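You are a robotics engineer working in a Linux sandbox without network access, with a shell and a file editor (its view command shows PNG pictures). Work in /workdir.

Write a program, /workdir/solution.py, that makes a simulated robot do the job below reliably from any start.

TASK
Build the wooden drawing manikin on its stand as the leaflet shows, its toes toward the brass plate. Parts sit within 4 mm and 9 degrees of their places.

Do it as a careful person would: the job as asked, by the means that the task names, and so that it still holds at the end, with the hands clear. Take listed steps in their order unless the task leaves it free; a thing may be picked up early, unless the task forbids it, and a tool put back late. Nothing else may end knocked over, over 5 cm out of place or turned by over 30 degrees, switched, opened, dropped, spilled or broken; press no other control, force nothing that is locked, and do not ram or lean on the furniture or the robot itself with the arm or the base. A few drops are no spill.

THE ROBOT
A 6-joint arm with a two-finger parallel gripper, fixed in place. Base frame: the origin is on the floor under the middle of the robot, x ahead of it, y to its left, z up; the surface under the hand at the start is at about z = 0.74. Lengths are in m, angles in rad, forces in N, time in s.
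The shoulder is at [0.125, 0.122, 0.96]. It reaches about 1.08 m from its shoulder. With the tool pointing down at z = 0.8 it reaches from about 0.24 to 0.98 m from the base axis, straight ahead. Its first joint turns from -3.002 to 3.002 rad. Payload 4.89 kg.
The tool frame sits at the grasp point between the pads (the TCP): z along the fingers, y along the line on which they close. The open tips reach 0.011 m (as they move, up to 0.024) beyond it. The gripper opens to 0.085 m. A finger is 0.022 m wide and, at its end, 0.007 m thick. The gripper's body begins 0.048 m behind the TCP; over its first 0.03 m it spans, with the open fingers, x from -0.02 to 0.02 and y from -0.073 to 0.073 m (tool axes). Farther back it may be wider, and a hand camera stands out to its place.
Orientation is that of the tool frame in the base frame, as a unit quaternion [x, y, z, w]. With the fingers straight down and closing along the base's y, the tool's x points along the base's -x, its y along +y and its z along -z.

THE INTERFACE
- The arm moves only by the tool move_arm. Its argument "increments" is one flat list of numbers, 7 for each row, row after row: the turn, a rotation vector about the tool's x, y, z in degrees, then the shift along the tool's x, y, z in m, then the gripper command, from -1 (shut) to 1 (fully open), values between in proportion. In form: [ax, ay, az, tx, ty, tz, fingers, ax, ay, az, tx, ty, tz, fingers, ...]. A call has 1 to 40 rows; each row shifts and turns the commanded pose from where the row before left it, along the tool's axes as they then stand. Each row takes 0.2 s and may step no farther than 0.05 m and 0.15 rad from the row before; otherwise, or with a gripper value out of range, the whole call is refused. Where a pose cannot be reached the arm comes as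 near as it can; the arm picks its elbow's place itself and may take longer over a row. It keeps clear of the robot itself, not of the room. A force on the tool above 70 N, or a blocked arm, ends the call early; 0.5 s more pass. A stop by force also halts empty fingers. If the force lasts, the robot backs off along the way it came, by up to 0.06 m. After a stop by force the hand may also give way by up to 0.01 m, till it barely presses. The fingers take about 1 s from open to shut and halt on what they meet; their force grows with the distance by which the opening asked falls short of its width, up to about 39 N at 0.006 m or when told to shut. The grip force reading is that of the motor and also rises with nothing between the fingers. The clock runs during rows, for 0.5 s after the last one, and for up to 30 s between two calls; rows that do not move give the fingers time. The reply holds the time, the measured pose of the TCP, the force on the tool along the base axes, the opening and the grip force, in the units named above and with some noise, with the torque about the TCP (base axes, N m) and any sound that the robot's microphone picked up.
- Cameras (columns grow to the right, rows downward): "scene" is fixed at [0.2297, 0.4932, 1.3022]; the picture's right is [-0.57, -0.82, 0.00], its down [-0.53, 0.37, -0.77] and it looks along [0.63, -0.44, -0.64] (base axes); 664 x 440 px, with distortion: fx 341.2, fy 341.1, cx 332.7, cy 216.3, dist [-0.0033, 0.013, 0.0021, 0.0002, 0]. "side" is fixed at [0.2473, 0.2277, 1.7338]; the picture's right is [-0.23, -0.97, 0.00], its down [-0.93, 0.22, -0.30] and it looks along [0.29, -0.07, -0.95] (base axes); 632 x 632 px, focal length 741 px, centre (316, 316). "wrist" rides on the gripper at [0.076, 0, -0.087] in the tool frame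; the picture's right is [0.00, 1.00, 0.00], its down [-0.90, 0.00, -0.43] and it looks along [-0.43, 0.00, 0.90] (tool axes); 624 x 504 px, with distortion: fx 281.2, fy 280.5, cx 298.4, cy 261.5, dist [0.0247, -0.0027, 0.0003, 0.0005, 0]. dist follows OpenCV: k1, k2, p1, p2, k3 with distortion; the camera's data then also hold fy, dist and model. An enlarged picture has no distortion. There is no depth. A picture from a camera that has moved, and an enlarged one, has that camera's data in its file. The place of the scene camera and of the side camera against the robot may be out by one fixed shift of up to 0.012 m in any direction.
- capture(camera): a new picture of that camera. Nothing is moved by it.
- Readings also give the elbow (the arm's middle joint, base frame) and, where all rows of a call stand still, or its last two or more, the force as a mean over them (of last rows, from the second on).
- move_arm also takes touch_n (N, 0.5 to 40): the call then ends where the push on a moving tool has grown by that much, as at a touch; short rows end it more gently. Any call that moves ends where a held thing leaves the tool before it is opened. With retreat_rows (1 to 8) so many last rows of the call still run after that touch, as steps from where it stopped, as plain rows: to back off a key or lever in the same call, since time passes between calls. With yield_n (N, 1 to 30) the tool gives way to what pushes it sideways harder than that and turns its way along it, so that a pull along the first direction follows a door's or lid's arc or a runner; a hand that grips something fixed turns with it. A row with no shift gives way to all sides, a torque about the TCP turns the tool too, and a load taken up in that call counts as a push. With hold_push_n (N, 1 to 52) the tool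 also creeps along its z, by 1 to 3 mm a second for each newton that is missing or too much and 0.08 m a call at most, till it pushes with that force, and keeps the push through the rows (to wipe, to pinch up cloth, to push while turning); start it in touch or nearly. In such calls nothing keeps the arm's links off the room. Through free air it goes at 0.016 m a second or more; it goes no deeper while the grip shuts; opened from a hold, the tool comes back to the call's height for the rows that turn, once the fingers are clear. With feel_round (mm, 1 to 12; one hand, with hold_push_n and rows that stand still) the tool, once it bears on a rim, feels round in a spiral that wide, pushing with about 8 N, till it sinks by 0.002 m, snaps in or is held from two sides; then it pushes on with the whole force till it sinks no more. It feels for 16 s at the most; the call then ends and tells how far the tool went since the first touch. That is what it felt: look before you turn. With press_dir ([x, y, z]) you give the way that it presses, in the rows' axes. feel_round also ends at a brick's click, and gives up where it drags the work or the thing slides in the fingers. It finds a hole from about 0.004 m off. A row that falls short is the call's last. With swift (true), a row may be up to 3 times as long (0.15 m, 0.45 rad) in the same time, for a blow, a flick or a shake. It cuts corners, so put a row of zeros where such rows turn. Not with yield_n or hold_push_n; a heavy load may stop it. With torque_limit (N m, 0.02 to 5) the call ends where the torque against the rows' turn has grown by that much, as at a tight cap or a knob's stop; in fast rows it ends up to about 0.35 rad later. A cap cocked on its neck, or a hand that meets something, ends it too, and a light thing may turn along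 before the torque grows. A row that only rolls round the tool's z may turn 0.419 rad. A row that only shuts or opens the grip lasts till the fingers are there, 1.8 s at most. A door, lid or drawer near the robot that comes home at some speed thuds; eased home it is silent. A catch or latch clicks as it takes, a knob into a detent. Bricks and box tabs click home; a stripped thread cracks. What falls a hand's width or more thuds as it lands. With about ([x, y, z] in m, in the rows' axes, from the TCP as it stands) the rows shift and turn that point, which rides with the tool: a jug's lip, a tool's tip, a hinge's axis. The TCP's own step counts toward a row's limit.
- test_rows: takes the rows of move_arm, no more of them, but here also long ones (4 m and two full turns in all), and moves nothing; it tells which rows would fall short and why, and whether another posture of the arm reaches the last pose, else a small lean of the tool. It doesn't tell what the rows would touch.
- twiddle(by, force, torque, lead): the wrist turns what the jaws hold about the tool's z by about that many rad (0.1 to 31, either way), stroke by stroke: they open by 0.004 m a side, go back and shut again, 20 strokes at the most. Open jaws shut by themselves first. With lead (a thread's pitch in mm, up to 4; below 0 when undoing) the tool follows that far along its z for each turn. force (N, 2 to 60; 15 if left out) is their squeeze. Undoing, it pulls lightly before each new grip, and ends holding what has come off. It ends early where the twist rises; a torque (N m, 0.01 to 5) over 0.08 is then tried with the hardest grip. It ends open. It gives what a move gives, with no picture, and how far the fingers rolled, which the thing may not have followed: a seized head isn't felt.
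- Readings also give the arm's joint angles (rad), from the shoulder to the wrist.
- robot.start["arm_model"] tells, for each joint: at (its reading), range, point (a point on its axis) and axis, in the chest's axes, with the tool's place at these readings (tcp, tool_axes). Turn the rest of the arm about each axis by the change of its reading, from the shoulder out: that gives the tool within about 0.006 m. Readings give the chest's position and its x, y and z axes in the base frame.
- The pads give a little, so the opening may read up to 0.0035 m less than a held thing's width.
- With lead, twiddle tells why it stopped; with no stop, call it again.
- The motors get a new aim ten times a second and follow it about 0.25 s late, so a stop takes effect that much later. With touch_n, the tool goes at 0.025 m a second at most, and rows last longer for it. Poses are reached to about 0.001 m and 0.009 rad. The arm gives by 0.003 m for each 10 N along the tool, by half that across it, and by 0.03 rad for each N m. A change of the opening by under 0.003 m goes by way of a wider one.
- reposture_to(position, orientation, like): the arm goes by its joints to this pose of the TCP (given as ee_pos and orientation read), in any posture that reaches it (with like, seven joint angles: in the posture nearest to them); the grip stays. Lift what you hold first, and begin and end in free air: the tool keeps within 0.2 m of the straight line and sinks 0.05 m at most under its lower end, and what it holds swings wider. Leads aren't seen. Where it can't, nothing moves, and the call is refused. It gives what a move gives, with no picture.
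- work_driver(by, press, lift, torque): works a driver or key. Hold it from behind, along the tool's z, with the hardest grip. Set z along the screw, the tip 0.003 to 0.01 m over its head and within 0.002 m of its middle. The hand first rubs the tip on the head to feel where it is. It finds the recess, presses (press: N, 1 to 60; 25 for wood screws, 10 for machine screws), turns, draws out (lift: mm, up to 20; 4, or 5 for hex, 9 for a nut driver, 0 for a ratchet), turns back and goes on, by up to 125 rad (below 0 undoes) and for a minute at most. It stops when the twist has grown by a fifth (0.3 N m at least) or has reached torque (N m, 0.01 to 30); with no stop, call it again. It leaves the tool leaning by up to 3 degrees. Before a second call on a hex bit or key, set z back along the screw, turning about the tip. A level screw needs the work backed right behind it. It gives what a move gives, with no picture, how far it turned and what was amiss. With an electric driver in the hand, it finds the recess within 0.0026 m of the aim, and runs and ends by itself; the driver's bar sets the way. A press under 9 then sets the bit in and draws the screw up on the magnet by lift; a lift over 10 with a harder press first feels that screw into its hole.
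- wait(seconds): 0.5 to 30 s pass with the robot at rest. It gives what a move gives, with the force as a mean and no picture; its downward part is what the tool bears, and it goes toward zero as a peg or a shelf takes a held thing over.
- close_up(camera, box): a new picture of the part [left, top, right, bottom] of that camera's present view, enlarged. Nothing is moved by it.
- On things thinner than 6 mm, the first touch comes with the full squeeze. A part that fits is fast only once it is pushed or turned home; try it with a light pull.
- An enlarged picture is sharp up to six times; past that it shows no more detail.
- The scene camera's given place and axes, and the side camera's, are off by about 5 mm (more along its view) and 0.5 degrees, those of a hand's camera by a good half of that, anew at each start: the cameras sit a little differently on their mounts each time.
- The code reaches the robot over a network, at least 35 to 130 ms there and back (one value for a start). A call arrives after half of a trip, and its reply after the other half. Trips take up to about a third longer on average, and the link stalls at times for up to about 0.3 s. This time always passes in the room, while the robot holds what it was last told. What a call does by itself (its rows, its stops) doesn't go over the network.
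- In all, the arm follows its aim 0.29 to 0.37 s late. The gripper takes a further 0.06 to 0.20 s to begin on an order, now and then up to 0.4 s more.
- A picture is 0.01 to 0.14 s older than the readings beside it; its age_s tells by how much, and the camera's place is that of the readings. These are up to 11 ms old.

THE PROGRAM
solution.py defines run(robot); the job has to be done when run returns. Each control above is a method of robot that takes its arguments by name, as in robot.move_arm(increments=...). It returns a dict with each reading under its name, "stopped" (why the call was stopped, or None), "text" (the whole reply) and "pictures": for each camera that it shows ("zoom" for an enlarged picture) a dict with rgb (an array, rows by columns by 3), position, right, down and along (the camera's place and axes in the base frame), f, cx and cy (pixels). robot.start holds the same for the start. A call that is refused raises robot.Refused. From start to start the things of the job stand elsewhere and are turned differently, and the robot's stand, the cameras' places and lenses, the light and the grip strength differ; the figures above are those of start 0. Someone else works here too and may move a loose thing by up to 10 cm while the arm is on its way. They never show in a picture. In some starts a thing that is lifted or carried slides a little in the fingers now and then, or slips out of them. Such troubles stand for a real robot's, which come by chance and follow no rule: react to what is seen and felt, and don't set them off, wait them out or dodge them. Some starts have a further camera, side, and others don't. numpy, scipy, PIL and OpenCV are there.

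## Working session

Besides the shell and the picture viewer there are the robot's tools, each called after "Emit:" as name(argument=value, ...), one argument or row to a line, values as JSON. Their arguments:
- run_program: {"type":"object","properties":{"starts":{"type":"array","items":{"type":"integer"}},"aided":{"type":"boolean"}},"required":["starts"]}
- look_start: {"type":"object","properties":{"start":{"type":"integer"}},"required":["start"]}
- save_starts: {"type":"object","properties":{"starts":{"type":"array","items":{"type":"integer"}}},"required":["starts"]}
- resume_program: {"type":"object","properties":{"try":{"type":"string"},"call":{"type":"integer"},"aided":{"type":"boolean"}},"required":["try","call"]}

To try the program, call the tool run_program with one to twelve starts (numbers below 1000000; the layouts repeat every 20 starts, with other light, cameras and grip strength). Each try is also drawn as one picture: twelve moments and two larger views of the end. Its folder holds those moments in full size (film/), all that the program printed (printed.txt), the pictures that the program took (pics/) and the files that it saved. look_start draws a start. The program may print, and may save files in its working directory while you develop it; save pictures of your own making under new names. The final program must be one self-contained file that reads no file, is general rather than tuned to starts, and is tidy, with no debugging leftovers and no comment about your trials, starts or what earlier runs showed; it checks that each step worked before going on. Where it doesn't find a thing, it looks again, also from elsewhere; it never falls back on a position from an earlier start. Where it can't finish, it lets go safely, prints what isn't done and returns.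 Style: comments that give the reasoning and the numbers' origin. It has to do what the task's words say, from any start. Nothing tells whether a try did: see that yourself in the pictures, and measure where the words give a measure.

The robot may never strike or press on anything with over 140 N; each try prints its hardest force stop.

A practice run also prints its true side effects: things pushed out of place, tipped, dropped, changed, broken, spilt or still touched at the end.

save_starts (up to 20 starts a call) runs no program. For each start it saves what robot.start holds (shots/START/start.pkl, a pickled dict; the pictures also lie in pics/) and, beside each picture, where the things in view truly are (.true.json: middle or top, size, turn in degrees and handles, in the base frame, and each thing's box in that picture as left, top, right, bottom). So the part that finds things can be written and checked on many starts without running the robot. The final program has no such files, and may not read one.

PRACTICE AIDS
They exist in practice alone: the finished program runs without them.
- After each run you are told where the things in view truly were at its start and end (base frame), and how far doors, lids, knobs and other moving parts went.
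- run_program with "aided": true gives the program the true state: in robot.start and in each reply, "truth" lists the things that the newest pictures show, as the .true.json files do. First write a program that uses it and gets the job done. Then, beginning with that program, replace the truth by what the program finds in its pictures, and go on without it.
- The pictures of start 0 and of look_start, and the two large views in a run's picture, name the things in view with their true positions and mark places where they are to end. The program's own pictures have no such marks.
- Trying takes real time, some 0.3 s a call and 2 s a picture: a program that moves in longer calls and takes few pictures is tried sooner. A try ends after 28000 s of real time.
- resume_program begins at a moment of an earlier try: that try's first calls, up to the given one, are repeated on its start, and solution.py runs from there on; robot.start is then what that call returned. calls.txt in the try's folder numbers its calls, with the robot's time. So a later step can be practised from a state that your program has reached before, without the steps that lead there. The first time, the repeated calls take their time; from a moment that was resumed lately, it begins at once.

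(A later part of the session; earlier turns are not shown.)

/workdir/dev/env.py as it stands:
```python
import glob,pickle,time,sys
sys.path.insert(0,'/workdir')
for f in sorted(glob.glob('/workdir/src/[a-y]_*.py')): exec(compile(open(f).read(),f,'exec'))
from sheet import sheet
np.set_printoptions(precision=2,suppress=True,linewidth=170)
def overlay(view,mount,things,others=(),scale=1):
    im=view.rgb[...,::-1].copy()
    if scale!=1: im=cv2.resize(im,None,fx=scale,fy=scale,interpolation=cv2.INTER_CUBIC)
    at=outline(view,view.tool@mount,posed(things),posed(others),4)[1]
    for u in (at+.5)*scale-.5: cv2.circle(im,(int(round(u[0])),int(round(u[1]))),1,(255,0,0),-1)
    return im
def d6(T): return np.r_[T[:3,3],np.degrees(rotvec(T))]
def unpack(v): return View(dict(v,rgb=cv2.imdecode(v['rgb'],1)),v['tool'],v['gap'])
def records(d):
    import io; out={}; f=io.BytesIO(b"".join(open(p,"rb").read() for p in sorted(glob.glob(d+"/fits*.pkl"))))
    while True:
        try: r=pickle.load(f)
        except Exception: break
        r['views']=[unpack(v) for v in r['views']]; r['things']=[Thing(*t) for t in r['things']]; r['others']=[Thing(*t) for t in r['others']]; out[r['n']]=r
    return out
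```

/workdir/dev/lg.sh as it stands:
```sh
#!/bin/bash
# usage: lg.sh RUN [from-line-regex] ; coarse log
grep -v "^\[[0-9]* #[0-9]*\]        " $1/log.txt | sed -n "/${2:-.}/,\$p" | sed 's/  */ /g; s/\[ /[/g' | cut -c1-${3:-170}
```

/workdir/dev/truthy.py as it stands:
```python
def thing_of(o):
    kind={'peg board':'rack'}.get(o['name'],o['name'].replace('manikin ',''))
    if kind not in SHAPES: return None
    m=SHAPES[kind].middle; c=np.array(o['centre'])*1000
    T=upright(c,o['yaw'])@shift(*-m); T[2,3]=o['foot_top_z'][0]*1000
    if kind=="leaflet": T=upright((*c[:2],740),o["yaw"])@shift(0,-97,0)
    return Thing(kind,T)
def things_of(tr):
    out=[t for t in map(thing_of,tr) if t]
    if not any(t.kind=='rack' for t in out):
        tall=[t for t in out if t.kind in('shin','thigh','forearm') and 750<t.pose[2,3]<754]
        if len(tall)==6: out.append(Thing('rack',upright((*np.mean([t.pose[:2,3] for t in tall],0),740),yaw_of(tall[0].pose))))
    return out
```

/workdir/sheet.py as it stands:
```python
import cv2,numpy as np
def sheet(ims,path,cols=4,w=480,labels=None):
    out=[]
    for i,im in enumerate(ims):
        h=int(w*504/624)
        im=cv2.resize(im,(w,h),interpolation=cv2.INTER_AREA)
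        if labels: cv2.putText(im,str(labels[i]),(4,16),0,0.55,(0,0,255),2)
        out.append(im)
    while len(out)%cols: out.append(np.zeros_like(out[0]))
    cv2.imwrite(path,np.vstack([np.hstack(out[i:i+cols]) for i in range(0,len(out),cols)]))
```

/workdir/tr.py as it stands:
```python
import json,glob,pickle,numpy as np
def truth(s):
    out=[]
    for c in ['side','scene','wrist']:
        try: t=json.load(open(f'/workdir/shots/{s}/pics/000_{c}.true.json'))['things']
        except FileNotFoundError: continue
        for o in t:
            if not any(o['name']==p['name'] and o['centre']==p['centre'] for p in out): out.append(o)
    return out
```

```bash
cd /workdir; cat dev/dbg.py dev/exp1.py dev/exp4.py dev/st.py dev/sub.py; dev/lg.sh runs/023_start207 | grep -n -i "forearm" | head -70 | cut -c1-200
```

```text
import pickle,time,sys,traceback
np.set_printoptions(precision=2,suppress=True,linewidth=200)
LOG=open('log.txt','w',buffering=1); T0=time.time(); NP=[0]; NC=[0]; TRUE={}; LASTV=[None]; RECN=[0,None]
def log(*a): print(f'[{time.time()-T0:.0f} #{NC[0]}]',*a,file=LOG)
def rec(d):
    if RECN[1] is None or RECN[1].tell()>3e7: RECN[0]+=1; RECN[1]=open(f'fits{RECN[0]}.pkl','wb')
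    pickle.dump(d,RECN[1]); RECN[1].flush()
def overlay(view,mount,things,others=(),scale=1):
    im=view.rgb[...,::-1].copy()
    at=outline(view,view.tool@mount,posed(things),posed(others),4)[1]
    for u in at: cv2.circle(im,(int(round(u[0])),int(round(u[1]))),1,(255,0,0),-1)
    return im
def save(name,im):
    NP[0]+=1; cv2.imwrite(f'ov_{NP[0]:03d}_{name.replace(" ","_")}.jpg',im,[1,80])
def d6(T): return np.r_[T[:3,3],np.degrees(rotvec(T))]
def packv(v): return dict(rgb=cv2.imencode('.jpg',v.rgb,[1,97,cv2.IMWRITE_JPEG_SAMPLING_FACTOR,cv2.IMWRITE_JPEG_SAMPLING_FACTOR_444])[1],f=v.f,cx=v.centre[0]+.5,cy=v.centre[1]+.5,tool=v.tool,gap=v.gap)
_fit=Lookout.fit; PEND=[]
def terr(self,t):
    """true middle less mine"""
    tr=getattr(self.arm.robot,'truth_',None)
    if not tr: return []
    c=[np.array(o['centre'])*1000-t.middle for o in tr if t.kind in o['name'] and 'centre' in o]
    if not c: return ['T?']
    o=[o for o in tr if t.kind in o['name'] and 'centre' in o][int(np.argmin([np.linalg.norm(x) for x in c]))]
    extra=['yaw %.1f'%wrapped(o['yaw']-yaw_of(t.pose),180)] if t.kind in('forearm','upper arm','chest') and 'yaw' in o else []
    return ['T',np.round(min(c,key=np.linalg.norm),1),*extra]
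def flush():
    if not PEND: return
    P=PEND[:]; PEND.clear(); self,who,f,th,oth,views,freedom,doubt,k,mount=max(P,key=lambda p:p[2].match*min(1,p[2].points/60))
    now=[Thing(a,f.change@b) for a,b in th]; others=[Thing(*o) for o in oth]
    save(who+'_'+th[0][0],overlay(views[-1 if who=='identify' else 0],f.mount,now,others))
    log(f'fit{NP[0]}',who,th[0][0],d6(inverse(f.pivot)@f.change@f.pivot),'match %.2f'%f.match,*(['worst %.2f'%f.worst] if len(views)>1 else []),f.points,*([] if who in('stand_has_moved','turn_stand') else terr(self,now[0])),*([d6(inverse(mount)@f.mount)] if k.get('mount_freedom') else []),*(['of',np.array([p[2].match for p in P])[:12]] if len(P)>1 else []))
    rec(dict(n=NP[0],who=who,things=th,others=oth,views=[packv(v) for v in views],mount=mount,pivot=f.pivot,freedom=freedom,doubt=doubt,k=k))
def fit_dbg(self,things,views,freedom,doubt,pivot=None,**k):
    fr=sys._getframe(1); fr=fr.f_back if fr.f_code.co_name in('refit','find_on') else fr; who=fr.f_code.co_name; who={'flat_part':'identify'}.get(who,who)
    if PEND and (PEND[0][5][0] is not views[0] or PEND[0][1]!=who): flush()
    f=_fit(self,things,views,freedom,doubt,pivot,**k)
    PEND.append((self,who,f,[(t.kind,t.pose) for t in things],[(t.kind,t.pose) for t in self.room.things if t not in things],views,freedom,doubt,k,self.arm.mount))
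    if who not in('identify','examine','leaning_part','turn_stand','find_leaflet'): flush()
    return f
Lookout.fit=fit_dbg
KNOWN={'stopped','text','time_s','ee_pos','orientation','force','ft_torque','finger_gap','finger_force','joint angles','elbow','chest position','chest axes','pictures','truth','mean force',"joints allow a turn about the tool's z of"}
class Spy:
    def __init__(s,r): s.r=r; s.start=r.start; s.Refused=r.Refused; s.job=None; s.end=None; s.truth_=None
    def __getattr__(s,n):
        def call(**k):
            flush(); r=getattr(s.r,n)(**k); NC[0]+=1; s.last=r
            if r.get('truth'): s.truth_=r['truth']
            if n=='test_rows' and 'short' in r['text']: log('       refused',len(k['increments'])//7,r['text'][:150])
            odd={a[:60]:str(b)[:80] for a,b in r.items() if a not in KNOWN and not a.startswith('stopped in row')}
            if 'ee_pos' in r:
                who=sys._getframe(1); names=[]
                while who and len(names)<6: names.append(who.f_code.co_name); who=who.f_back
                j=s.job; P=frame(Rotation.from_quat(r['orientation']).as_matrix(),np.array(r['ee_pos'])*1000)
                stop=r['stopped'] and ('TOUCH' if 'as much as' in r['stopped'] else 'STOP '+r['stopped'][:200])
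                if ('insert' in names or 'press' in names) and s.end is not None and j.load:
                    Rz=s.job.room.stand.pose[:3,:3]
                    log('      ',[q for q in names if q in('feel','rest','go','press')][0],Rz.T@s.end[:3,:3]@(inverse(s.end)@P@j.load.grip)[:3,3] if j.load.thing.kind!='forearm' else (inverse(j.place_of(s.seat))@P@j.load.grip)[:3,3],'F',Rz.T@r.get('mean force',r['force']),stop or '',odd or '')
                elif stop or odd or names[1]=='fingers': log('      ' if not(stop or odd) else '  !',*names[1:4],'gap',round(r['finger_gap']*1000,1),'F',r['force'],'z',r['ee_pos'][2],stop or '',odd or '')
            return r
        return call
_init=Lookout.__init__
def init_dbg(self,robot):
    spy=Spy(robot); _init(self,spy); spy.job=self; JOB[0]=self
Lookout.__init__=init_dbg
def wrap(cls,name,before=None,after=None):
    f=getattr(cls,name)
    def g(self,*a,**k):
        if before: before(self,*a,**k)
        try: r=f(self,*a,**k)
        except (Trouble,Hopeless) as e:
            flush()
            if not getattr(e,'logged',0): log('TROUBLE in',name,':',e); e.logged=1
            raise
        flush()
        if after: after(self,r,*a,**k)
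        return r
    g.__code__=g.__code__.replace(co_name='_'); setattr(cls,name,g)
def slim(st):
    if not hasattr(slim,'v'): w=dict(st['pictures']['wrist']); w['rgb']=np.zeros_like(w['rgb']); slim.v={k:v for k,v in st.items() if k not in('truth','pictures')}; slim.v['pictures']={'wrist':w}
    return slim.v
def state(self): return dict(things=[(t.kind,t.pose) for t in self.room.things],mount=self.arm.mount,cast=self.arm.cast,table=self.room.table,seats=[self.room.things.index(s.part) if s.part else None for s in self.seats],missing=list(self.missing),call=NC[0],aim=self.arm.aim,opening=self.arm.opening,lost_near=self.lost_near,start=slim(self.arm.robot.start))
STATES=[]
def b_step(s,seat):
    STATES.append(state(s)); pickle.dump(STATES,open('states.pkl','wb')); log('=====',seat.kind)
def b_ins(s,seat,end,*a): s.arm.robot.end=end; s.arm.robot.seat=seat; s.n0=NC[0]
wrap(Job,'insert',b_ins,lambda s,r,seat,end,*a:log('insert ->',r,'calls',NC[0]-s.n0,s.room.stand.pose[:3,:3].T@((s.arm.pose@s.load.grip)[:3,3]-end[:3,3])))
wrap(Job,'reseat',lambda s,seat:(log('RESEAT',s.height_on(seat,s.load.thing),round(lean_of(s.load.thing.pose),1)),b_ins(s,seat,s.nearest_end(seat,s.load.thing))))
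wrap(Job,'step',b_step)
wrap(Handler,'take',lambda s,t,g,*a:log('take',t.kind,np.round(t.middle),'lean',round(lean_of(t.pose)),'cost',round(g.cost),'w',g.width,'pitch',round(lean_of(g.tool@about('x',180))),'com',np.round(moved(inverse(g.tool),t.shape.mass_centre))))
_ng=Likeness.new_grip; _lk=Likeness.__init__; JOB=[None]
def lk(self,view,mount,thing,grip): _lk(self,view,mount,thing,grip); self.view=view
Likeness.__init__=lk
def new_grip(self,view):
    g=_ng(self,view); j=JOB[0]; t=j.load.thing; t.pose=view.tool@j.load.grip; e0=terr(j,t)
    m=np.eye(4) if g is None else g@inverse(self.grip); t.pose=view.tool@m@j.load.grip
    im=view.rgb[...,::-1].copy()
    for u in view.pixels(moved(inverse(self.mount)@m,self.strokes[0])): cv2.circle(im,(int(u[0]),int(u[1])),1,(255,0,0),-1)
    save('slide_'+t.kind,im)
    log(f'fit{NP[0]}','held' if g is None else 'SLID',t.kind,'gap %.1f'%view.gap,*e0,*([] if g is None else ['by',t.middle-moved(view.tool@j.load.grip,t.shape.middle),'turn',d6(m)[3:],*terr(j,t)]))
    rec(dict(n=NP[0],who='slide',things=[(t.kind,view.tool@self.grip)],others=[],views=[packv(self.view),packv(view)],mount=self.mount,grip=self.grip,err=e0))
    return g
Likeness.new_grip=new_grip
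def b_id(s,*a): s.n1=len(s.room.things)
wrap(Lookout,'identify',b_id,lambda s,r,v,p:log('identify',np.round(p[:2]),'%.2f'%s.flat,'->',*((s.room.things[-1].kind,np.round(s.room.things[-1].middle,1),round(yaw_of(s.room.things[-1].pose)),'lean',round(lean_of(s.room.things[-1].pose))) if len(s.room.things)>s.n1 else ['none'])))
def a_flat(s,r,things,patch,views):
    s.flat=r[0]
def a_lean(s,r,views,place,flat):
    log('LEANING',len(views),'->',r and (r.kind,np.round(r.middle),round(lean_of(r.pose)),*terr(s,r)),'flat was',flat and (flat.kind,round(lean_of(flat.pose))))
    NP[0]+=1; rec(dict(n=NP[0],who='lean',things=[(t.kind,t.pose) for t in (r,flat) if t],others=[(t.kind,t.pose) for t in s.room.things],views=[packv(v) for v in views],mount=s.arm.mount,place=place,missing=list(s.missing),table=s.room.table,truth=s.arm.robot.truth_))
    cv2.imwrite(f'ov_{NP[0]:03d}_lean.jpg',np.hstack([overlay(v,s.arm.mount,[t for t in [r or flat] if t],s.room.things) for v in views]),[1,80])
wrap(Lookout,'flat_part',None,a_flat); wrap(Lookout,'leaning_part',None,a_lean); Lookout.flat=0
wrap(Lookout,'scan',lambda s,spot,turn=0:log('scan',np.round(spot[:2]),turn,'missing',len(s.missing)))
wrap(Lookout,'forget',lambda s,t:log('FORGET',t.kind,np.round(t.middle)))
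wrap(Lookout,'find_scene',None,lambda s,r:log('scene stand',s.room.stand.middle,round(yaw_of(s.room.stand.pose)),'leaflet',moved(s.room.leaflet.pose,(0,97,0))[:2],round(yaw_of(s.room.leaflet.pose)),'rack',s.room.rack and s.room.rack.middle,'cast',s.arm.cast))
wrap(Lookout,'measure_stand',lambda s,**k:log('MEASURE STAND'),lambda s,r,**k:log('stand',s.room.stand.middle,round(yaw_of(s.room.stand.pose),1),'table',round(s.room.table,2)))
wrap(Handler,'set_down',lambda s,e:log('SET DOWN',np.round(e[0][:3,3]),round(lean_of(e[0])),len(e)))
wrap(Job,'unload',lambda s,seat:log('UNLOAD gap',round(s.arm.gap,1),np.round(s.arm.pose[:3,3])))
wrap(Job,'measure_carrier',None,lambda s,r,seat:log('arms',*[f"{t.kind} {np.round(moved(inverse(s.room.stand.pose),t.pose[:3,3])[:2],1)} {wrapped(yaw_of(t.pose)-yaw_of(s.room.stand.pose),180):.1f}" for t in s.room.built if t.kind in('chest','upper arm')]))
def verdict(s):
    """true middles of the built parts less their nominal ones, in the true stand's frame"""
    tr=s.arm.robot.truth_
    st=[o for o in tr or [] if o['name'].endswith('stand')]
    if not st: return
    P=upright(np.array(st[0]['centre'])*1000,st[0]['yaw'])@shift(*-SHAPES['stand'].middle); P[2,3]=st[0]['foot_top_z'][0]*1000
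    def nominal(q): return (nominal(q.carrier) if q.carrier else P)@q.pose
    for q in s.seats:
        c=[(np.array(o['centre'])*1000-moved(nominal(q),SHAPES[q.kind].middle),o) for o in tr if q.kind in o['name']]
        if c:
            d,o=min(c,key=lambda x:np.linalg.norm(x[0])); log('VERDICT',q.kind,np.round(P[:3,:3].T@d,1),'' if ALIKE[q.kind] is ROUND else round(wrapped(o['yaw']-yaw_of(nominal(q)),360/len(ALIKE[q.kind])),1))
wrap(Job,'inspect',lambda s:log('===== inspect'),lambda s,r:log('inspected'))
_is_home=Job.is_home
def is_home(s,seat,thing):
    r=_is_home(s,seat,thing); flush(); off=inverse(s.nearest_end(seat,thing)@seat.sag)@thing.pose
    log('home' if r else 'NOT HOME',seat.kind,np.round(d6(off),1)); return r
Job.is_home=is_home
def b_build(s,r):
    s.arm.picture(); s.arm.robot.capture(camera='scene'); verdict(s)
wrap(Job,'build',None,b_build)
def run(robot):
    j=Job(robot)
    try: j.build()
    except (Trouble,Hopeless) as e: print('stopped',e); j.give_up()
P_DROP=0.4
def run(robot):
    j=Job(robot); arm=j.arm; rng=np.random.default_rng(int(abs(robot.start['pictures']['wrist']['f'])*1000)); left=[None]; done=collections.Counter()
    follow=arm.follow; take=j.take
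    def tk(t,g):
        if time.time()-T0>5400: raise Hopeless('time')
        left[0]=None; take(t,g); n=sum(bool(s.part) for s in j.seats)
        if not done[n] and rng.random()<P_DROP: left[0]=int(rng.integers(4,24+n))
        done[n]+=1
    def fl(poses,**k):
        if j.load and left[0] is not None and not k:
            if left[0]<len(poses):
                n=left[0]; left[0]=None; poses=poses+[poses[-1]]*4
                rows=arm.rows(poses[:n+4]); o=min(j.load.gap+6,85)/85*2-1
                for i in range(n,n+2): rows[7*i+6]=o
                arm.note(arm.robot.move_arm(increments=rows[-7*40:] if n+4<=40 else rows[:7*40])); arm.aim=poses[min(n+3,39)]
                arm.rest(); p=(poses[n]@j.load.grip)[:3,3]
                log('FORCED DROP',j.load.thing.kind,np.round(p),'in stand',np.round(moved(inverse(j.room.stand.pose),p)),'gap',arm.gap)
                if arm.gap<j.load.gap-6: raise Trouble('forced drop')
                raise Trouble('forced drop failed')
            left[0]-=len(poses)
        return follow(poses,**k)
    arm.follow=fl; j.take=tk
    try: j.build()
    except (Trouble,Hopeless) as e:
        print('stopped',e); j.give_up(); arm.robot.capture(camera='scene')
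"""restore(run, index) -> a dry Job in the state at the start of that step"""
__name__='x'
src=open('/workdir/dev/dry.py').read()
exec(src[:src.index("if __name__")])
def restore(run,index,layout=0):
    S=pickle.load(open(f'/workdir/runs/{run}/states.pkl','rb'))[index]
    j=setup(layout); room,arm=j.room,j.arm
    arm.kin=room.kin=Kinematics(S['start']); arm.mount=S['mount']; room.table=S['table']
    room.things=[Thing(*t) for t in S['things']]
    room.stand,room.rack,room.leaflet=[next(t for t in room.things if t.kind==k) for k in('stand','rack','leaflet')]
    room.built=[room.stand]
    parts=[room.things[i] for i in S['seats'] if i is not None]
    for seat in j.seats:
        c=[t for t in parts if t.kind==seat.kind and (not seat.carrier or seat.carrier.part) and np.linalg.norm(t.pose[:3,3]-j.place_of(seat)[:3,3])<6]
        if c: seat.part=c[0]; room.built.append(c[0])
    arm.aim=arm.pose=S['aim']; arm.gap=arm.opening=S['opening']; arm.joints=arm.kin.joints(arm.aim)
    return j
def sub(path,a,b,n=1):
    s=open(path).read(); assert a in s,(path,a); open(path,'w').write(s.replace(a,b,n))
def between(path,a,b,new):
    s=open(path).read(); i=s.index(a); k=s.index(b,i) if b else len(s); open(path,'w').write(s[:i]+new+s[k:])
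15:[143 #66] fit8 identify forearm [-0.75 -0.86 0.02 0. 0. 7.1 ] match 0.94 worst 0.93 90 T [0. 0.6 -0.3] yaw -1.1 of [0.94 0.92 0.94]
16:[143 #66] identify [687. -16.] 0.89 -> forearm [684. -17.6 784.3] 36 lean 0
17:[146 #69] fit9 identify forearm [-0.5 -0.13 0.02 0. 0. -3.79] match 0.77 worst 0.75 88 T [0.6 0.1 -0.3] yaw -0.2
18:[146 #69] identify [636. -53.] 0.85 -> forearm [635.4 -53.1 784.3] 36 lean 0
237:[1608 #536] ===== forearm
241:[1619 #540] take forearm [684. -18. 784.] lean 0 cost 2 w 14.9 pitch 10 com [1. 0. 2.]
244:[1634 #547] fit147 take forearm [0.78 0.3 -0. 0. 0. 0. ] match 1.00 141 T [-0.7 0.3 -0.3] yaw -0.2
245:[1656 #555] fit148 held forearm gap 14.8 T [0.3 0.6 0.3] yaw -0.2
247:[1667 #558] fit150 SLID forearm gap 14.8 T [0.2 -0.1 0.8] yaw -25.9 by [-0.05 -0.65 -0.05] turn [-2.29 1.75 7.21] T [0.3 0.5 0.8] yaw -18.3
249:[1675 #561] fit152 held forearm gap 14.8 T [-0.6 0.9 2. ] yaw -18.8
251:[1693 #565] fit154 held forearm gap 14.8 T [-0.4 0.4 1.2] yaw -18.8
253:[1704 #568] fit155 check_seat forearm [0.25 -0.66 -0.59 -0.34 0.29 -19.03] match 0.98 123 T [-0.4 0.4 0.5] yaw 0.1
254:[1704 #568] NOT HOME forearm [0.2 -0.7 -0.6 -0.3 0.3 -19. ]
255:[1713 #574] fit156 examine forearm [0.48 -0.17 -0.48 -0.06 -0.23 11.86] match 0.96 worst 0.95 172 T [-0.5 0.1 0.4] yaw -0.8 of [0.95 0.95 0.94 0.94 0.31 0.47 0.95 0.96 0.
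256:[1713 #574] NOT HOME forearm [0.3 -0.4 -0.5 -0.2 -0.2 -17. ]
257:[1713 #574] TROUBLE in step : the forearm is not home
258:[1713 #574] ===== forearm
262:[1722 #578] take forearm [581. -318. 1022.] lean 4 cost 3 w 14.9 pitch 0 com [0. 0. 1.]
263:[1731 #582] fit159 take forearm [-0.22 -0.32 0. 0. 0. -1.22] match 0.97 132 T [-0.2 0.4 0.4] yaw -0.7
265:[1781 #591] fit160 check_seat forearm [-0.55 -0.22 -0.92 -0.2 0.44 0.5 ] match 0.97 133 T [-0.1 0. 0.8] yaw -0.2
266:[1781 #591] home forearm [-0.6 -0.2 -0.9 -0.2 0.4 0.5]
267:[1781 #591] ===== forearm
271:[1790 #595] take forearm [635. -53. 784.] lean 0 cost 7 w 14.9 pitch 20 com [2. 0. 3.]
274:[1806 #602] fit165 take forearm [0.7 0.43 -0. 0. 0. -0.49] match 1.00 120 T [-0.1 -0.3 -0.3] yaw 0.3
278:[1827 #610] TROUBLE in unload : the forearm slipped out of the fingers
279:[1827 #610] FORGET forearm [582. -94. 853.]
294:[1915 #650] fit173 examine forearm [-0.3 0.24 -0.02 -0.2 -0.24 -0.36] match 0.95 worst 0.94 183 T [-0.5 -0.2 -0. ] yaw 0.4 of [0.95 0.95 0.95 0.95 0.41 0.55 0.95 0.47 0.9
295:[1915 #650] home forearm [-0.3 0.2 -0. -0.2 -0.2 -0.4]
297:[1915 #650] ===== forearm
300:[1926 #656] fit175 identify forearm [-0.15 -0.16 0.01 4.07 -8.49 1.64] match 0.96 76 T [-0.5 -0.6 0.3] yaw -10.9
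301:[1926 #656] identify [571. -145.] 0.94 -> forearm [572.5 -151.4 745.7] 32 lean 95
305:[1947 #660] TROUBLE in step : the forearm can't be gripped as it seems to lie
306:[1947 #660] FORGET forearm [573. -151. 746.]
307:[1947 #660] ===== forearm
310:[1961 #665] fit179 identify forearm [-0.1 -0.04 -0.1 -3.92 0.3 2.02] match 0.92 75 T [0.2 0.4 -0. ] yaw 0.7 of [0.92 0.49]
311:[1961 #665] identify [570. -149.] 0.93 -> forearm [571.8 -152.4 746. ] 20 lean 91
315:[1981 #669] TROUBLE in step : the forearm can't be gripped as it seems to lie
316:[1981 #669] FORGET forearm [572. -152. 746.]
317:[1981 #669] ===== forearm
320:[1996 #674] fit183 identify forearm [-0.01 -0.21 -0.05 -0.03 -0.46 2.22] match 0.93 74 T [0.2 0.1 0.3] yaw -1.7 of [0.93 0.5 ]
321:[1996 #674] identify [570. -149.] 0.93 -> forearm [571.8 -152.1 745.7] 23 lean 94
325:[2015 #678] TROUBLE in step : the forearm can't be gripped as it seems to lie
326:[2015 #678] FORGET forearm [572. -152. 746.]
327:[2015 #678] ===== forearm
330:[2031 #683] fit187 identify forearm [0.01 -0.26 -0.04 1.46 -2.28 2.13] match 0.92 77 T [0.3 0.2 0.3] yaw -4.0 of [0.92 0.47]
331:[2031 #683] identify [569. -149.] 0.92 -> forearm [571.7 -152.2 745.7] 25 lean 95
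335:[2051 #687] TROUBLE in step : the forearm can't be gripped as it seems to lie
336:[2051 #687] FORGET forearm [572. -152. 746.]
337:[2051 #687] ===== forearm
340:[2065 #692] fit191 identify forearm [0.05 -0.39 -0.09 2.38 -3.21 2.06] match 0.90 77 T [0.1 0.5 0.4] yaw -5.3
341:[2065 #692] identify [570. -149.] 0.92 -> forearm [571.9 -152.5 745.6] 26 lean 96
345:[2087 #696] TROUBLE in step : the forearm can't be gripped as it seems to lie
346:[2087 #696] FORGET forearm [572. -152. 746.]
347:[2087 #696] ===== forearm
350:[2102 #701] fit195 identify forearm [-0.04 0.01 -0.06 -0.53 -0.58 2.22] match 0.93 76 T [-0.4 0.2 0.2] yaw -1.6
351:[2102 #701] identify [570. -149.] 0.93 -> forearm [572.4 -152.2 745.8] 23 lean 94
355:[2123 #705] TROUBLE in step : the forearm can't be gripped as it seems to lie
356:[2123 #705] FORGET forearm [572. -152. 746.]
357:[2123 #705] ===== forearm
360:[2138 #710] fit199 identify forearm [0.1 -0.4 -0.08 1.36 -1.08 2.17] match 0.92 76 T [-0.4 0.6 0.4] yaw -2.8 of [0.92 0.47]
361:[2138 #710] identify [570. -149.] 0.92 -> forearm [572.4 -152.6 745.6] 24 lean 95
365:[2159 #714] TROUBLE in step : the forearm can't be gripped as it seems to lie
366:[2159 #714] FORGET forearm [572. -153. 746.]
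367:[2159 #714] ===== forearm
370:[2174 #719] fit203 identify forearm [-0.05 -0.08 -0.09 -3.86 0.8 2. ] match 0.91 76 T [-0.4 0.4 0. ] yaw 1.2
371:[2174 #719] identify [570. -149.] 0.92 -> forearm [572.4 -152.4 746. ] 20 lean 91
375:[2195 #723] TROUBLE in step : the forearm can't be gripped as it seems to lie
376:[2195 #723] FORGET forearm [572. -152. 746.]
377:[2195 #723] ===== forearm
380:[2209 #728] fit207 identify forearm [-0.03 -0.19 -0.05 -0.1 -0.51 2.24] match 0.91 75 T [-0.2 0.3 0.3] yaw -1.7 of [0.91 0.39]
```

```bash
cd /workdir; ls runs/023_start207 | grep -E "ov_17[5-9]|ov_18[0-3]"; ls runs/023_start207 | grep -v "^ov_" | head -20; cat dev/ov.py; python3 dev/ov.py runs/023_start207 179,180 2; cat dev/dry.py | head -60; cat dev/dry3.py
```

```text
ov_175_identify_forearm.jpg
ov_176_follow_play_chest.jpg
ov_177_follow_play_upper_arm.jpg
ov_178_scan_rack.jpg
ov_179_identify_forearm.jpg
ov_180_follow_play_chest.jpg
ov_181_follow_play_upper_arm.jpg
ov_182_scan_rack.jpg
ov_183_identify_forearm.jpg
calls.txt
film
film.png
fits1.pkl
fits2.pkl
log.txt
pics
printed.txt
solution.py
states.pkl
import sys,glob,cv2,os
sys.path.insert(0,'/workdir')
from sheet import sheet
d=sys.argv[1]; fs=sorted(glob.glob(d+'/ov_*.jpg'))
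sel=sys.argv[2] if len(sys.argv)>2 else ''
if sel and sel[0].isdigit():
    idx=[]
    for p in sel.split(','):
        a=p.split('-'); idx+=range(int(a[0]),int(a[-1])+1)
    fs=[f for f in fs if int(os.path.basename(f).split('_')[1]) in idx]
elif sel: fs=[f for f in fs if any(s in f for s in sel.split(','))]
cols=int(sys.argv[3]) if len(sys.argv)>3 else 4
sheet([cv2.imread(f) for f in fs],'/workdir/pics/a.png',cols,min(624,1600//cols),[os.path.basename(f)[3:-4] for f in fs])
exec(open('/workdir/dev/env.py').read()); exec(open('/workdir/dev/truthy.py').read())
from tr import truth
def setup(s):
    class R: start=pickle.load(open(f'/workdir/shots/{s}/start.pkl','rb'))
    j=Job(R); room=j.room; arm=j.arm
    room.things=[t for t in things_of(truth(s))]
    room.stand,room.rack=[next(t for t in room.things if t.kind==k) for k in('stand','rack')]
    if not any(t.kind=='leaflet' for t in room.things):
        a=unit((room.rack.middle-room.stand.middle)*(1,1,0)); b=bearing_of(a)+180+20
        room.things.append(Thing('leaflet',upright(room.stand.pose[:3,3],b)@shift(200,260,0)))
        while min(np.linalg.norm(t.middle-room.things[-1].middle) if abs(moved(inverse(room.things[-1].pose),t.middle)[0])>260 else -moved(inverse(room.things[-1].pose),t.middle)[1] for t in room.things[:-1])<70: room.things[-1].pose=room.things[-1].pose@shift(0,10,0)
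    room.leaflet=min([t for t in room.things if t.kind=='leaflet'],key=lambda t:np.linalg.norm(t.middle-room.stand.middle))
    room.built=[room.stand]; j.missing=[]; j.rows=0; j.hi=[]; j.bad=[]; j.carry=0
    def follow(p,**k):
        j.rows+=len(p)+4.5; arm.aim=arm.pose=p[-1]; q=arm.kin.joints(p[-1]); arm.joints=arm.joints if q is None else q
        if j.load: j.hi.append(max((q@j.load.grip)[2,3] for q in p)-740); j.carry+=len(p)+4.5
        return False
    arm.follow=follow; arm.learn_aim=lambda:None; arm.objections=lambda p:(False,False)
    arm.picture=lambda box=None:np.linalg.norm((arm.pose@arm.mount)[:3,3]-room.stand.pose[:3,3]); j.stand_has_moved=lambda:False
    def slid():
        j.load.thing.pose=arm.pose@j.load.grip; return False
    j.load_has_slid=slid
    def fingers(o): arm.gap=arm.opening=o if o else j.w
    arm.fingers=fingers
    j.fit=lambda *a,**k:type('F',(),dict(match=.9,points=100,change=np.eye(4)))
    take=j.take
    def lose(t):
        r=max(rests(t.kind),key=lambda r:r[2,:3]@t.pose[2,:3]); t.pose=upright((*t.middle[:2],room.table),yaw_of(t.pose@inverse(r)))@r
    def tk(t,g):
        j.w=g.width; take(t,g)
        if g.cost>45: j.bad.append(f'{t.kind} w{g.width} cost {g.cost:.0f}')
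    j.take=tk; j.takes=[]; j.lose=lose
    def press(seat,end):
        arm.aim=arm.pose=end@inverse(j.load.grip); c=room.clearance(arm.aim,j.load.gap+9,but=j.load.thing,going_up=True)
        if c<5 or arm.joints[2]>2.65: j.bad.append(f'{seat.kind} clear {c:.1f} q3 {arm.kin.joints(arm.aim)[2]:.2f}')
        return 0
    j.press=press
    sd=j.set_down
    def set_down(e): j.bad.append(f'half {j.load.thing.kind} {lean_of(e[0]):.0f}'); sd(e)
    j.set_down=set_down
    vf=j.view_from
    def view_from(*a):
        r=vf(*a); who=sys._getframe(1).f_code.co_name
        if not r and who in('measure_carrier','side_views'): j.bad.append('no '+who)
        return r
    j.view_from=view_from
    arm.aim=arm.pose=about('z',15)@shift(540,0,1130)@pointing(180,0)
    return j
def fill(j,seat):
    for _ in range(7):
        try: j.step(seat)
        except Trouble as e:
            j.bad.append(f'{seat.kind}: {e}'); break
        if seat.part: return True
    t=j.load.thing if j.load else next(t for t in j.loose if t.kind==seat.kind); j.load=None
    t.pose=j.place_of(seat)@seat.sag; seat.part=t; j.room.built.append(t); j.arm.aim=j.arm.pose=about('z',15)@shift(540,0,1130)@pointing(180,0)
    return False
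if __name__=='__main__':
  for s in map(int,sys.argv[1:]):
    j=setup(s); t0=time.time(); tops=[]; j.order_legs()
"""parts that have rolled against something: is there a plan?"""
exec(open('/workdir/dev/st.py').read())
from scipy.spatial import cKDTree
def depth(thing,pts):
    p=moved(inverse(thing.pose),pts)
    return min((p@pc.planes[:,:3].T+pc.planes[:,3]).max(1).min() for pc in thing.shape.pieces)
import os; ONLY=[o for o in os.environ.get('ONLY','').split(',') if o]
for s in map(int,sys.argv[1:]):
    j=setup(s); room=j.room; rng=np.random.default_rng(s); j.order_legs()
    for seat in j.seats:
        t=next(t for t in j.loose if t.kind==seat.kind)
        if seat.kind in('shin','thigh','waist ball','head','forearm','upper arm','foot'):
            for _ in range(100):
                what=rng.choice(['front','front','side','rack','stand'])
                if what=='front': F=room.leaflet.pose@shift(rng.uniform(-200,200),0,0); o=room.leaflet
                elif what=='side':
                    sg=rng.choice([-1,1]); F=room.leaflet.pose@shift(210*sg,rng.uniform(10,70),0)@about('z',90*sg); o=room.leaflet
                elif what=='rack':
                    k=rng.integers(4); F=room.rack.pose@about('z',90*k)@shift(rng.uniform(-50,50),-(60,90)[k%2],0); o=room.rack
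                else: F=room.stand.pose@shift(0,-6,0)@about('z',rng.uniform(0,360))@shift(0,-70,0); o=room.stand
                rest=rests(t.kind)[rng.integers(1,len(rests(t.kind)))]
                long=np.degrees(np.arctan2(*rest[1::-1,2 if t.kind not in('upper arm','foot') else 0 if t.kind=='upper arm' else 1]))
                yaw=-long+180*rng.integers(2)+(rng.normal(0,3) if rng.random()<.7 else rng.uniform(0,360))
                for d in np.arange(50,0,-.5):
                    t.pose=F@upright((0,-d,0),yaw)@rest
                    if depth(o,moved(t.pose,t.shape.cloud))<0.6: break
                c=moved(t.pose,t.shape.cloud[::3])
                if all(depth(x,c)>3 for x in room.things if x is not t and x is not o and np.linalg.norm(x.middle-t.middle)<300): break
            if ONLY and not any(f'{s} {seat.kind} {what}'==o for o in ONLY): t.pose=j.place_of(seat)@seat.sag; seat.part=t; room.built.append(t); continue
            t0=time.time(); plan=j.halfway(t,j.place_of(seat))
            way=plan and next(room.routes(j.arm.aim,j.over(t,plan[1]),(85,plan[1].width+9)),None)
            print(s,seat.kind,what,'yaw',round(wrapped(yaw+long,180)),'r',round(np.linalg.norm(t.middle[:2]-j.arm.kin.chest[:2,3])),('OK' if way else 'NOWAY',round(plan[0]),plan[1].width) if plan else 'FAIL',round(time.time()-t0),flush=True)
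            if not plan:
                G=list(grips(t,upright((500,0,740),0)@rest)); out=[]
                for g in G:
                    T=t.pose@g.tool; c=[room.clearance(along_pads(T,r),g.width+w,but=t,going_up=True) for r,w in((0,9),(0,0),(30,9),(70,9))]; out.append((min(c),*c,g.cost,g.width,lean_of(T@about('x',180)),*moved(inverse(g.tool),t.shape.mass_centre)[::2]))
                print(np.round(sorted(out,reverse=True)[:2],1))
        t.pose=j.place_of(seat)@seat.sag; seat.part=t; room.built.append(t)
```

View /workdir/pics/a.png

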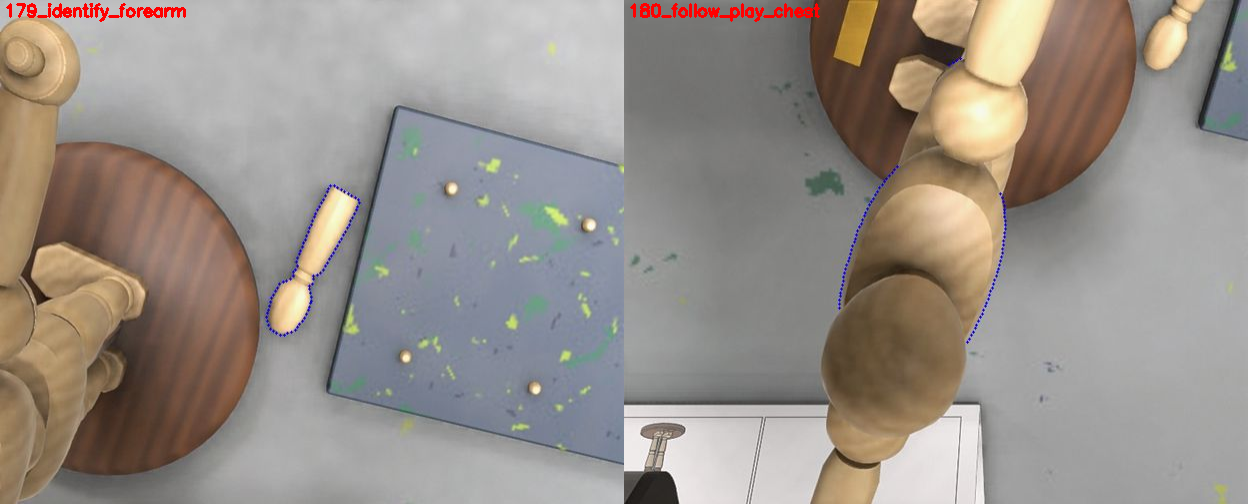

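```bash
cd /workdir; cat runs/023_start210/printed.txt | head -20; dev/lg.sh runs/023_start210 "===== foot" 190 | head -62
```

```text
Trying again: the foot has slid too far in the fingers.
Trying again: the foot has slid too far in the fingers.
Trying again: the foot has slid too far in the fingers.
Trying again: the arm did not arrive (stopped in row 7: the held thing left the tool; the commanded pose is now the measured one).
Trying again: the thigh slipped out of the fingers.
[201 #110] ===== foot
[209 #110] take foot [618. -415. 750.] lean 0 cost 17 w 46.7 pitch 30 com [6. -2. 19.]
[226 #113] fit19 stand_has_moved stand [1.07 -0.31 0.01 0. 0. 0.15] match 0.87 158
[231 #116] fit20 stand_has_moved stand [-1.79 2.08 -0.02 0. 0. 0.04] match 0.66 205
[233 #117] fit21 take foot [0.02 -0.69 -0.03 0. 0. 0.32] match 0.92 299 T [0.3 0.5 -0.4]
[291 #127] fit22 held foot gap 47.4 T [-0.3 -1. -0.2]
[293 #128] fit23 stand_has_moved stand [-1.44 3.08 0. 0. 0. 1.55] match 0.74 152
[300 #130] fit24 held foot gap 47.4 T [0.4 -0.4 -0.5]
[302 #131] fit25 stand_has_moved stand [0.01 1.01 -0. 0. 0. 0.9 ] match 0.78 218
[315 #137] fit26 SLID foot gap 46.7 T [0.7 -0.8 0.4] by [0.17 -0.48 0.32] turn [-0. -6. 0.] T [0.5 -0.3 0.1]
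[319 #138] insert -> False calls 7 [0.95 0.49 37.42]
[319 #138] TROUBLE in step : the foot has slid too far in the fingers
[319 #138] UNLOAD gap 46.7 [580. -293. 826.]
[324 #140] SET DOWN [689. -326. 740.] 0 72
[340 #143] fit27 held foot gap 46.7 T [-0. -0. 0.4]
[343 #144] fit28 stand_has_moved stand [0.16 -1.45 0.01 0. 0. -1.4 ] match 0.77 107
[349 #146] fit29 held foot gap 46.7 T [-0.5 -0.2 0.2]
[352 #147] fit30 stand_has_moved stand [-0.04 -2.36 0. 0. 0. -1.55] match 0.86 64
[359 #148] ! <genexpr> follow feel gap 46.7 F [-0.4, 0.1, 0.4] z 0.7694 TOUCH 
[361 #150] FORGET foot [680. -386. 750.]
[361 #150] ===== foot
[361 #150] scan [680. -386.] 0 missing 1
[382 #161] fit31 identify foot [-0.09 -0.07 -0.01 0. 0. -0.37] match 0.95 worst 0.94 155 T [-0.3 -0. -0.4] of [0.95 0.77]
[382 #161] identify [678. -384.] 0.98 -> foot [680.3 -386. 750.4] -90 lean 0
[382 #161] identify [860. -171.] 0.98 -> none
[382 #161] identify [665. -245.] 0.98 -> none
[387 #161] take foot [680. -386. 750.] lean 0 cost 34 w 46.7 pitch 45 com [-6. 2. 19.]
[398 #164] fit32 stand_has_moved stand [-0.05 0.02 -0. 0. 0. -0.18] match 0.90 141
[401 #167] fit33 take foot [-0.35 -0.67 -0.01 0. 0. 0.09] match 0.93 241 T [0.1 0.6 -0.4]
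[413 #172] TROUBLE in step : the foot has slid too far in the fingers
[413 #172] UNLOAD gap 46.5 [680. -398. 780.]
[416 #173] SET DOWN [689. -326. 745.] 27 72
[431 #176] fit34 held foot gap 46.5 T [-0.7 0.1 -0.4]
[434 #177] fit35 stand_has_moved stand [-0.27 0.17 -0. 0. 0. 0.05] match 0.86 198
[440 #179] fit36 held foot gap 46.5 T [0.2 -0.3 -1.1]
[443 #180] fit37 stand_has_moved stand [-1.05 -0.07 0.01 0. 0. 0.5 ] match 0.65 119
[448 #181] ! <genexpr> follow feel gap 46.5 F [-0.1, -0.1, 0.1] z 0.7708 TOUCH 
[450 #183] FORGET foot [735. -336. 754.]
[450 #183] ===== foot
[450 #183] scan [735. -336.] 0 missing 1
[463 #192] fit38 identify foot [-0.07 -0.14 0. 0. 0. 0.23] match 0.90 worst 0.88 146 T [-0. 0.7 -0.4] of [0.9 0.85 0.5 ]
[463 #192] identify [736. -339.] 0.97 -> foot [738. -340.7 750.4] -60 lean 0
[473 #192] take foot [738. -341. 750.] lean 0 cost 17 w 46.7 pitch 30 com [6. -2. 19.]
[487 #196] fit39 take foot [-0.78 0.74 -0.02 0. 0. 0.32] match 0.99 301 T [0.7 -0. -0.4]
[508 #204] fit40 held foot gap 46.6 T [-0.1 -0.8 -0.3]
[511 #205] fit41 stand_has_moved stand [-2.08 3.57 -0.01 0. 0. 1.29] match 0.61 96
[522 #207] fit42 held foot gap 46.6 T [-0.1 -0.2 -0.5]
[525 #208] fit43 stand_has_moved stand [-1.13 2.03 -0.01 0. 0. 0.9 ] match 0.76 220
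[539 #214] fit44 held foot gap 46.6 T [0. -0.6 -0.2]
[542 #215] insert -> False calls 7 [1.54 0.71 31.71]
[547 #217] fit45 SLID foot gap 46.6 T [0.1 -0.6 0.7] by [0.52 -1.47 1.35] turn [0. -4. -0.] T [-0.4 0.9 -0.7]
[550 #218] fit46 stand_has_moved stand [-0.9 1.77 -0.01 0. 0. 1. ] match 0.77 214
[550 #218] TROUBLE in step : the foot has slid too far in the fingers
[550 #218] UNLOAD gap 46.6 [582. -299. 833.]
[553 #219] SET DOWN [689. -326. 740.] 0 72
[566 #222] fit47 held foot gap 46.6 T [0.4 1.3 -1.4]
[568 #223] fit48 stand_has_moved stand [-1.78 2.92 -0.02 0. 0. 1.59] match 0.71 146
[575 #225] fit49 held foot gap 46.6 T [0.1 0.6 -1.4]
[578 #226] fit50 stand_has_moved stand [-3.02 7.46 0. 0. 0. 4.29] match 0.71 59
[584 #227] ! <genexpr> follow feel gap 46.6 F [0.0, 0.3, 0.2] z 0.7684 TOUCH 
[586 #229] FORGET foot [679. -385. 750.]
[586 #229] ===== foot
```

```bash
cd /workdir; dev/lg.sh runs/023_start210 "===== foot" 190 | sed -n '62,100p'; sed -n '/fit25 /,/insert ->/p;/fit43 /,/fit46 /p' runs/023_start210/log.txt | cut -c1-150; python3 dev/ov.py runs/023_start210 24,26,42,44,45 3
```

```text
[586 #229] ===== foot
[586 #229] scan [679. -385.] 0 missing 1
[600 #238] fit51 identify foot [0.01 0.13 -0. 0. 0. -0.02] match 0.97 worst 0.96 155 T [-0. 0.2 -0.4] of [0.97 0.77]
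[600 #238] identify [677. -383.] 0.99 -> foot [679. -384.2 750.4] -90 lean 0
[607 #238] take foot [679. -384. 750.] lean 0 cost 34 w 46.7 pitch 45 com [-6. 2. 19.]
[617 #241] fit52 stand_has_moved stand [0.07 -0.29 -0. 0. 0. 0.13] match 0.85 231
[621 #244] fit53 stand_has_moved stand [-0.21 -0.3 0. 0. 0. 0.02] match 0.87 252
[622 #245] fit54 take foot [-0.18 -0.76 -0. 0. 0. -0.08] match 0.95 242 T [0.2 1. -0.4]
[643 #253] fit55 held foot gap 46.8 T [-0.2 0.9 -0.3]
[645 #254] fit56 stand_has_moved stand [0.19 -0.4 0. 0. 0. 0.23] match 0.91 234
[653 #256] fit57 held foot gap 46.8 T [-0.5 0.7 -0. ]
[654 #257] fit58 stand_has_moved stand [-0.12 -0.7 -0. 0. 0. -0.4 ] match 0.92 93
[673 #262] fit59 held foot gap 46.8 T [-0.1 0.9 -0.5]
[673 #262] insert -> True calls 5 [0.69 0.14 0.1 ]
[678 #265] fit60 check_seat foot [0.04 0.05 -0.94 -0.08 1.77 -0.11] match 0.97 273 T [0. 0.6 0.5]
[678 #265] home foot [0. 0.1 -0.9 -0.1 1.8 -0.1]
[678 #265] ===== foot
[680 #265] take foot [909. -290. 750.] lean 0 cost 17 w 46.7 pitch 30 com [6. 2. 19.]
[689 #270] fit61 take foot [0.92 -0.8 -0.02 0. 0. -0.51] match 0.80 300 T [-0.1 0.2 -0.4]
[723 #278] fit62 held foot gap 47.3 T [-0.2 0.4 0.4]
[726 #279] fit63 stand_has_moved stand [-1.68 -1.16 -0.01 0. 0. 4.53] match 0.86 73
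[734 #281] fit64 held foot gap 47.3 T [0.1 0.3 -0.4]
[737 #282] fit65 stand_has_moved stand [-0.75 -0.08 -0.01 0. 0. -0.59] match 0.85 235
[746 #284] fit66 held foot gap 47.3 T [0.3 0.6 0.2]
[748 #285] fit67 stand_has_moved stand [0.5 -0.84 0. 0. 0. -0.44] match 0.77 215
[768 #290] fit68 held foot gap 47.3 T [-0.3 0.2 -0.4]
[768 #290] insert -> True calls 5 [0.15 0.07 -0.01]
[773 #293] fit69 check_seat foot [0.35 0.12 0.18 1.38 2.74 0.78] match 0.91 187 T [-0.4 1.1 -0.3]
[773 #293] home foot [0.3 0.1 0.2 1.4 2.7 0.8]
[773 #293] ===== shin
[781 #293] take shin [735. -202. 786.] lean 0 cost 13 w 19.6 pitch 30 com [6. -0. 15.]
[792 #296] fit70 stand_has_moved stand [0. 0. 0. 0. 0. 0.] match 0.00 0
[796 #299] fit71 stand_has_moved stand [0. 0. 0. 0. 0. 0.] match 0.00 0
[797 #300] fit72 take shin [0.71 0.09 -0. 0. 0. -2.32] match 0.97 183 T [-0.8 -0.8 -0.4]
[825 #308] fit73 held shin gap 18.8 T [-0. -0.2 -0.4]
[827 #309] fit74 stand_has_moved stand [-0.75 0.57 0.01 0. 0. -0.23] match 0.80 253
[833 #311] fit75 held shin gap 18.8 T [-0.3 0.2 -0.5]
[834 #312] fit76 stand_has_moved stand [-1.01 1.3 -0.01 0. 0. 0.92] match 0.84 214
[851 #320] fit77 held shin gap 18.8 T [0.2 -0.5 -0.5]
[302 #131] fit25 stand_has_moved stand [ 0.01  1.01 -0.    0.    0.    0.9 ] match 0.78 218
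[305 #132]        feel [ 0.4  -0.19 32.85] F [ 0.44 -0.21 -0.57]  
[307 #133]        feel [ 0.77 -0.15 29.73] F [ 1.01  0.17 -0.1 ] TOUCH 
[309 #134]        rest [ 0.68 -0.11 29.73] F [-0.12  0.14  0.03]  
[311 #135]        feel [ 1.    0.02 29.05] F [ 1.2   0.11 -0.7 ] TOUCH 
[313 #136]        rest [ 1.59 -1.03 29.15] F [-0.14 -0.21 -0.26]  
[315 #137] fit26 SLID foot gap 46.7 T [ 0.7 -0.8  0.4] by [ 0.17 -0.48  0.32] turn [-0. -6.  0.] T [ 0.5 -0.3  0.1]
[319 #138]        go [ 0.95  0.49 37.42] F [-0.02 -0.54 -0.09]  
[319 #138] insert -> False calls 7 [ 0.95  0.49 37.42]
[525 #208] fit43 stand_has_moved stand [-1.13  2.03 -0.01  0.    0.    0.9 ] match 0.76 220
[529 #209]        feel [-0.58  1.03 33.41] F [-0.02 -0.02  0.01]  
[531 #210]        feel [ 1.41  0.65 30.11] F [ 0.33  0.94 -0.2 ] TOUCH 
[533 #211]        rest [ 1.35  0.78 30.11] F [ 0.03 -0.05  0.13]  
[535 #212]        feel [ 1.32  0.68 29.61] F [-0.25 -0.12 -0.1 ] TOUCH 
[536 #213]        rest [ 1.44  0.75 29.71] F [-0.18  0.06 -0.05]  
[539 #214] fit44 held foot gap 46.6 T [ 0.  -0.6 -0.2]
[542 #215]        go [ 1.54  0.71 31.71] F [ 0.02 -0.02 -0.25]  
[542 #215] insert -> False calls 7 [ 1.54  0.71 31.71]
[547 #217] fit45 SLID foot gap 46.6 T [ 0.1 -0.6  0.7] by [ 0.52 -1.47  1.35] turn [ 0. -4. -0.] T [-0.4  0.9 -0.7]
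[550 #218] fit46 stand_has_moved stand [-0.9   1.77 -0.01  0.    0.    1.  ] match 0.77 214
```

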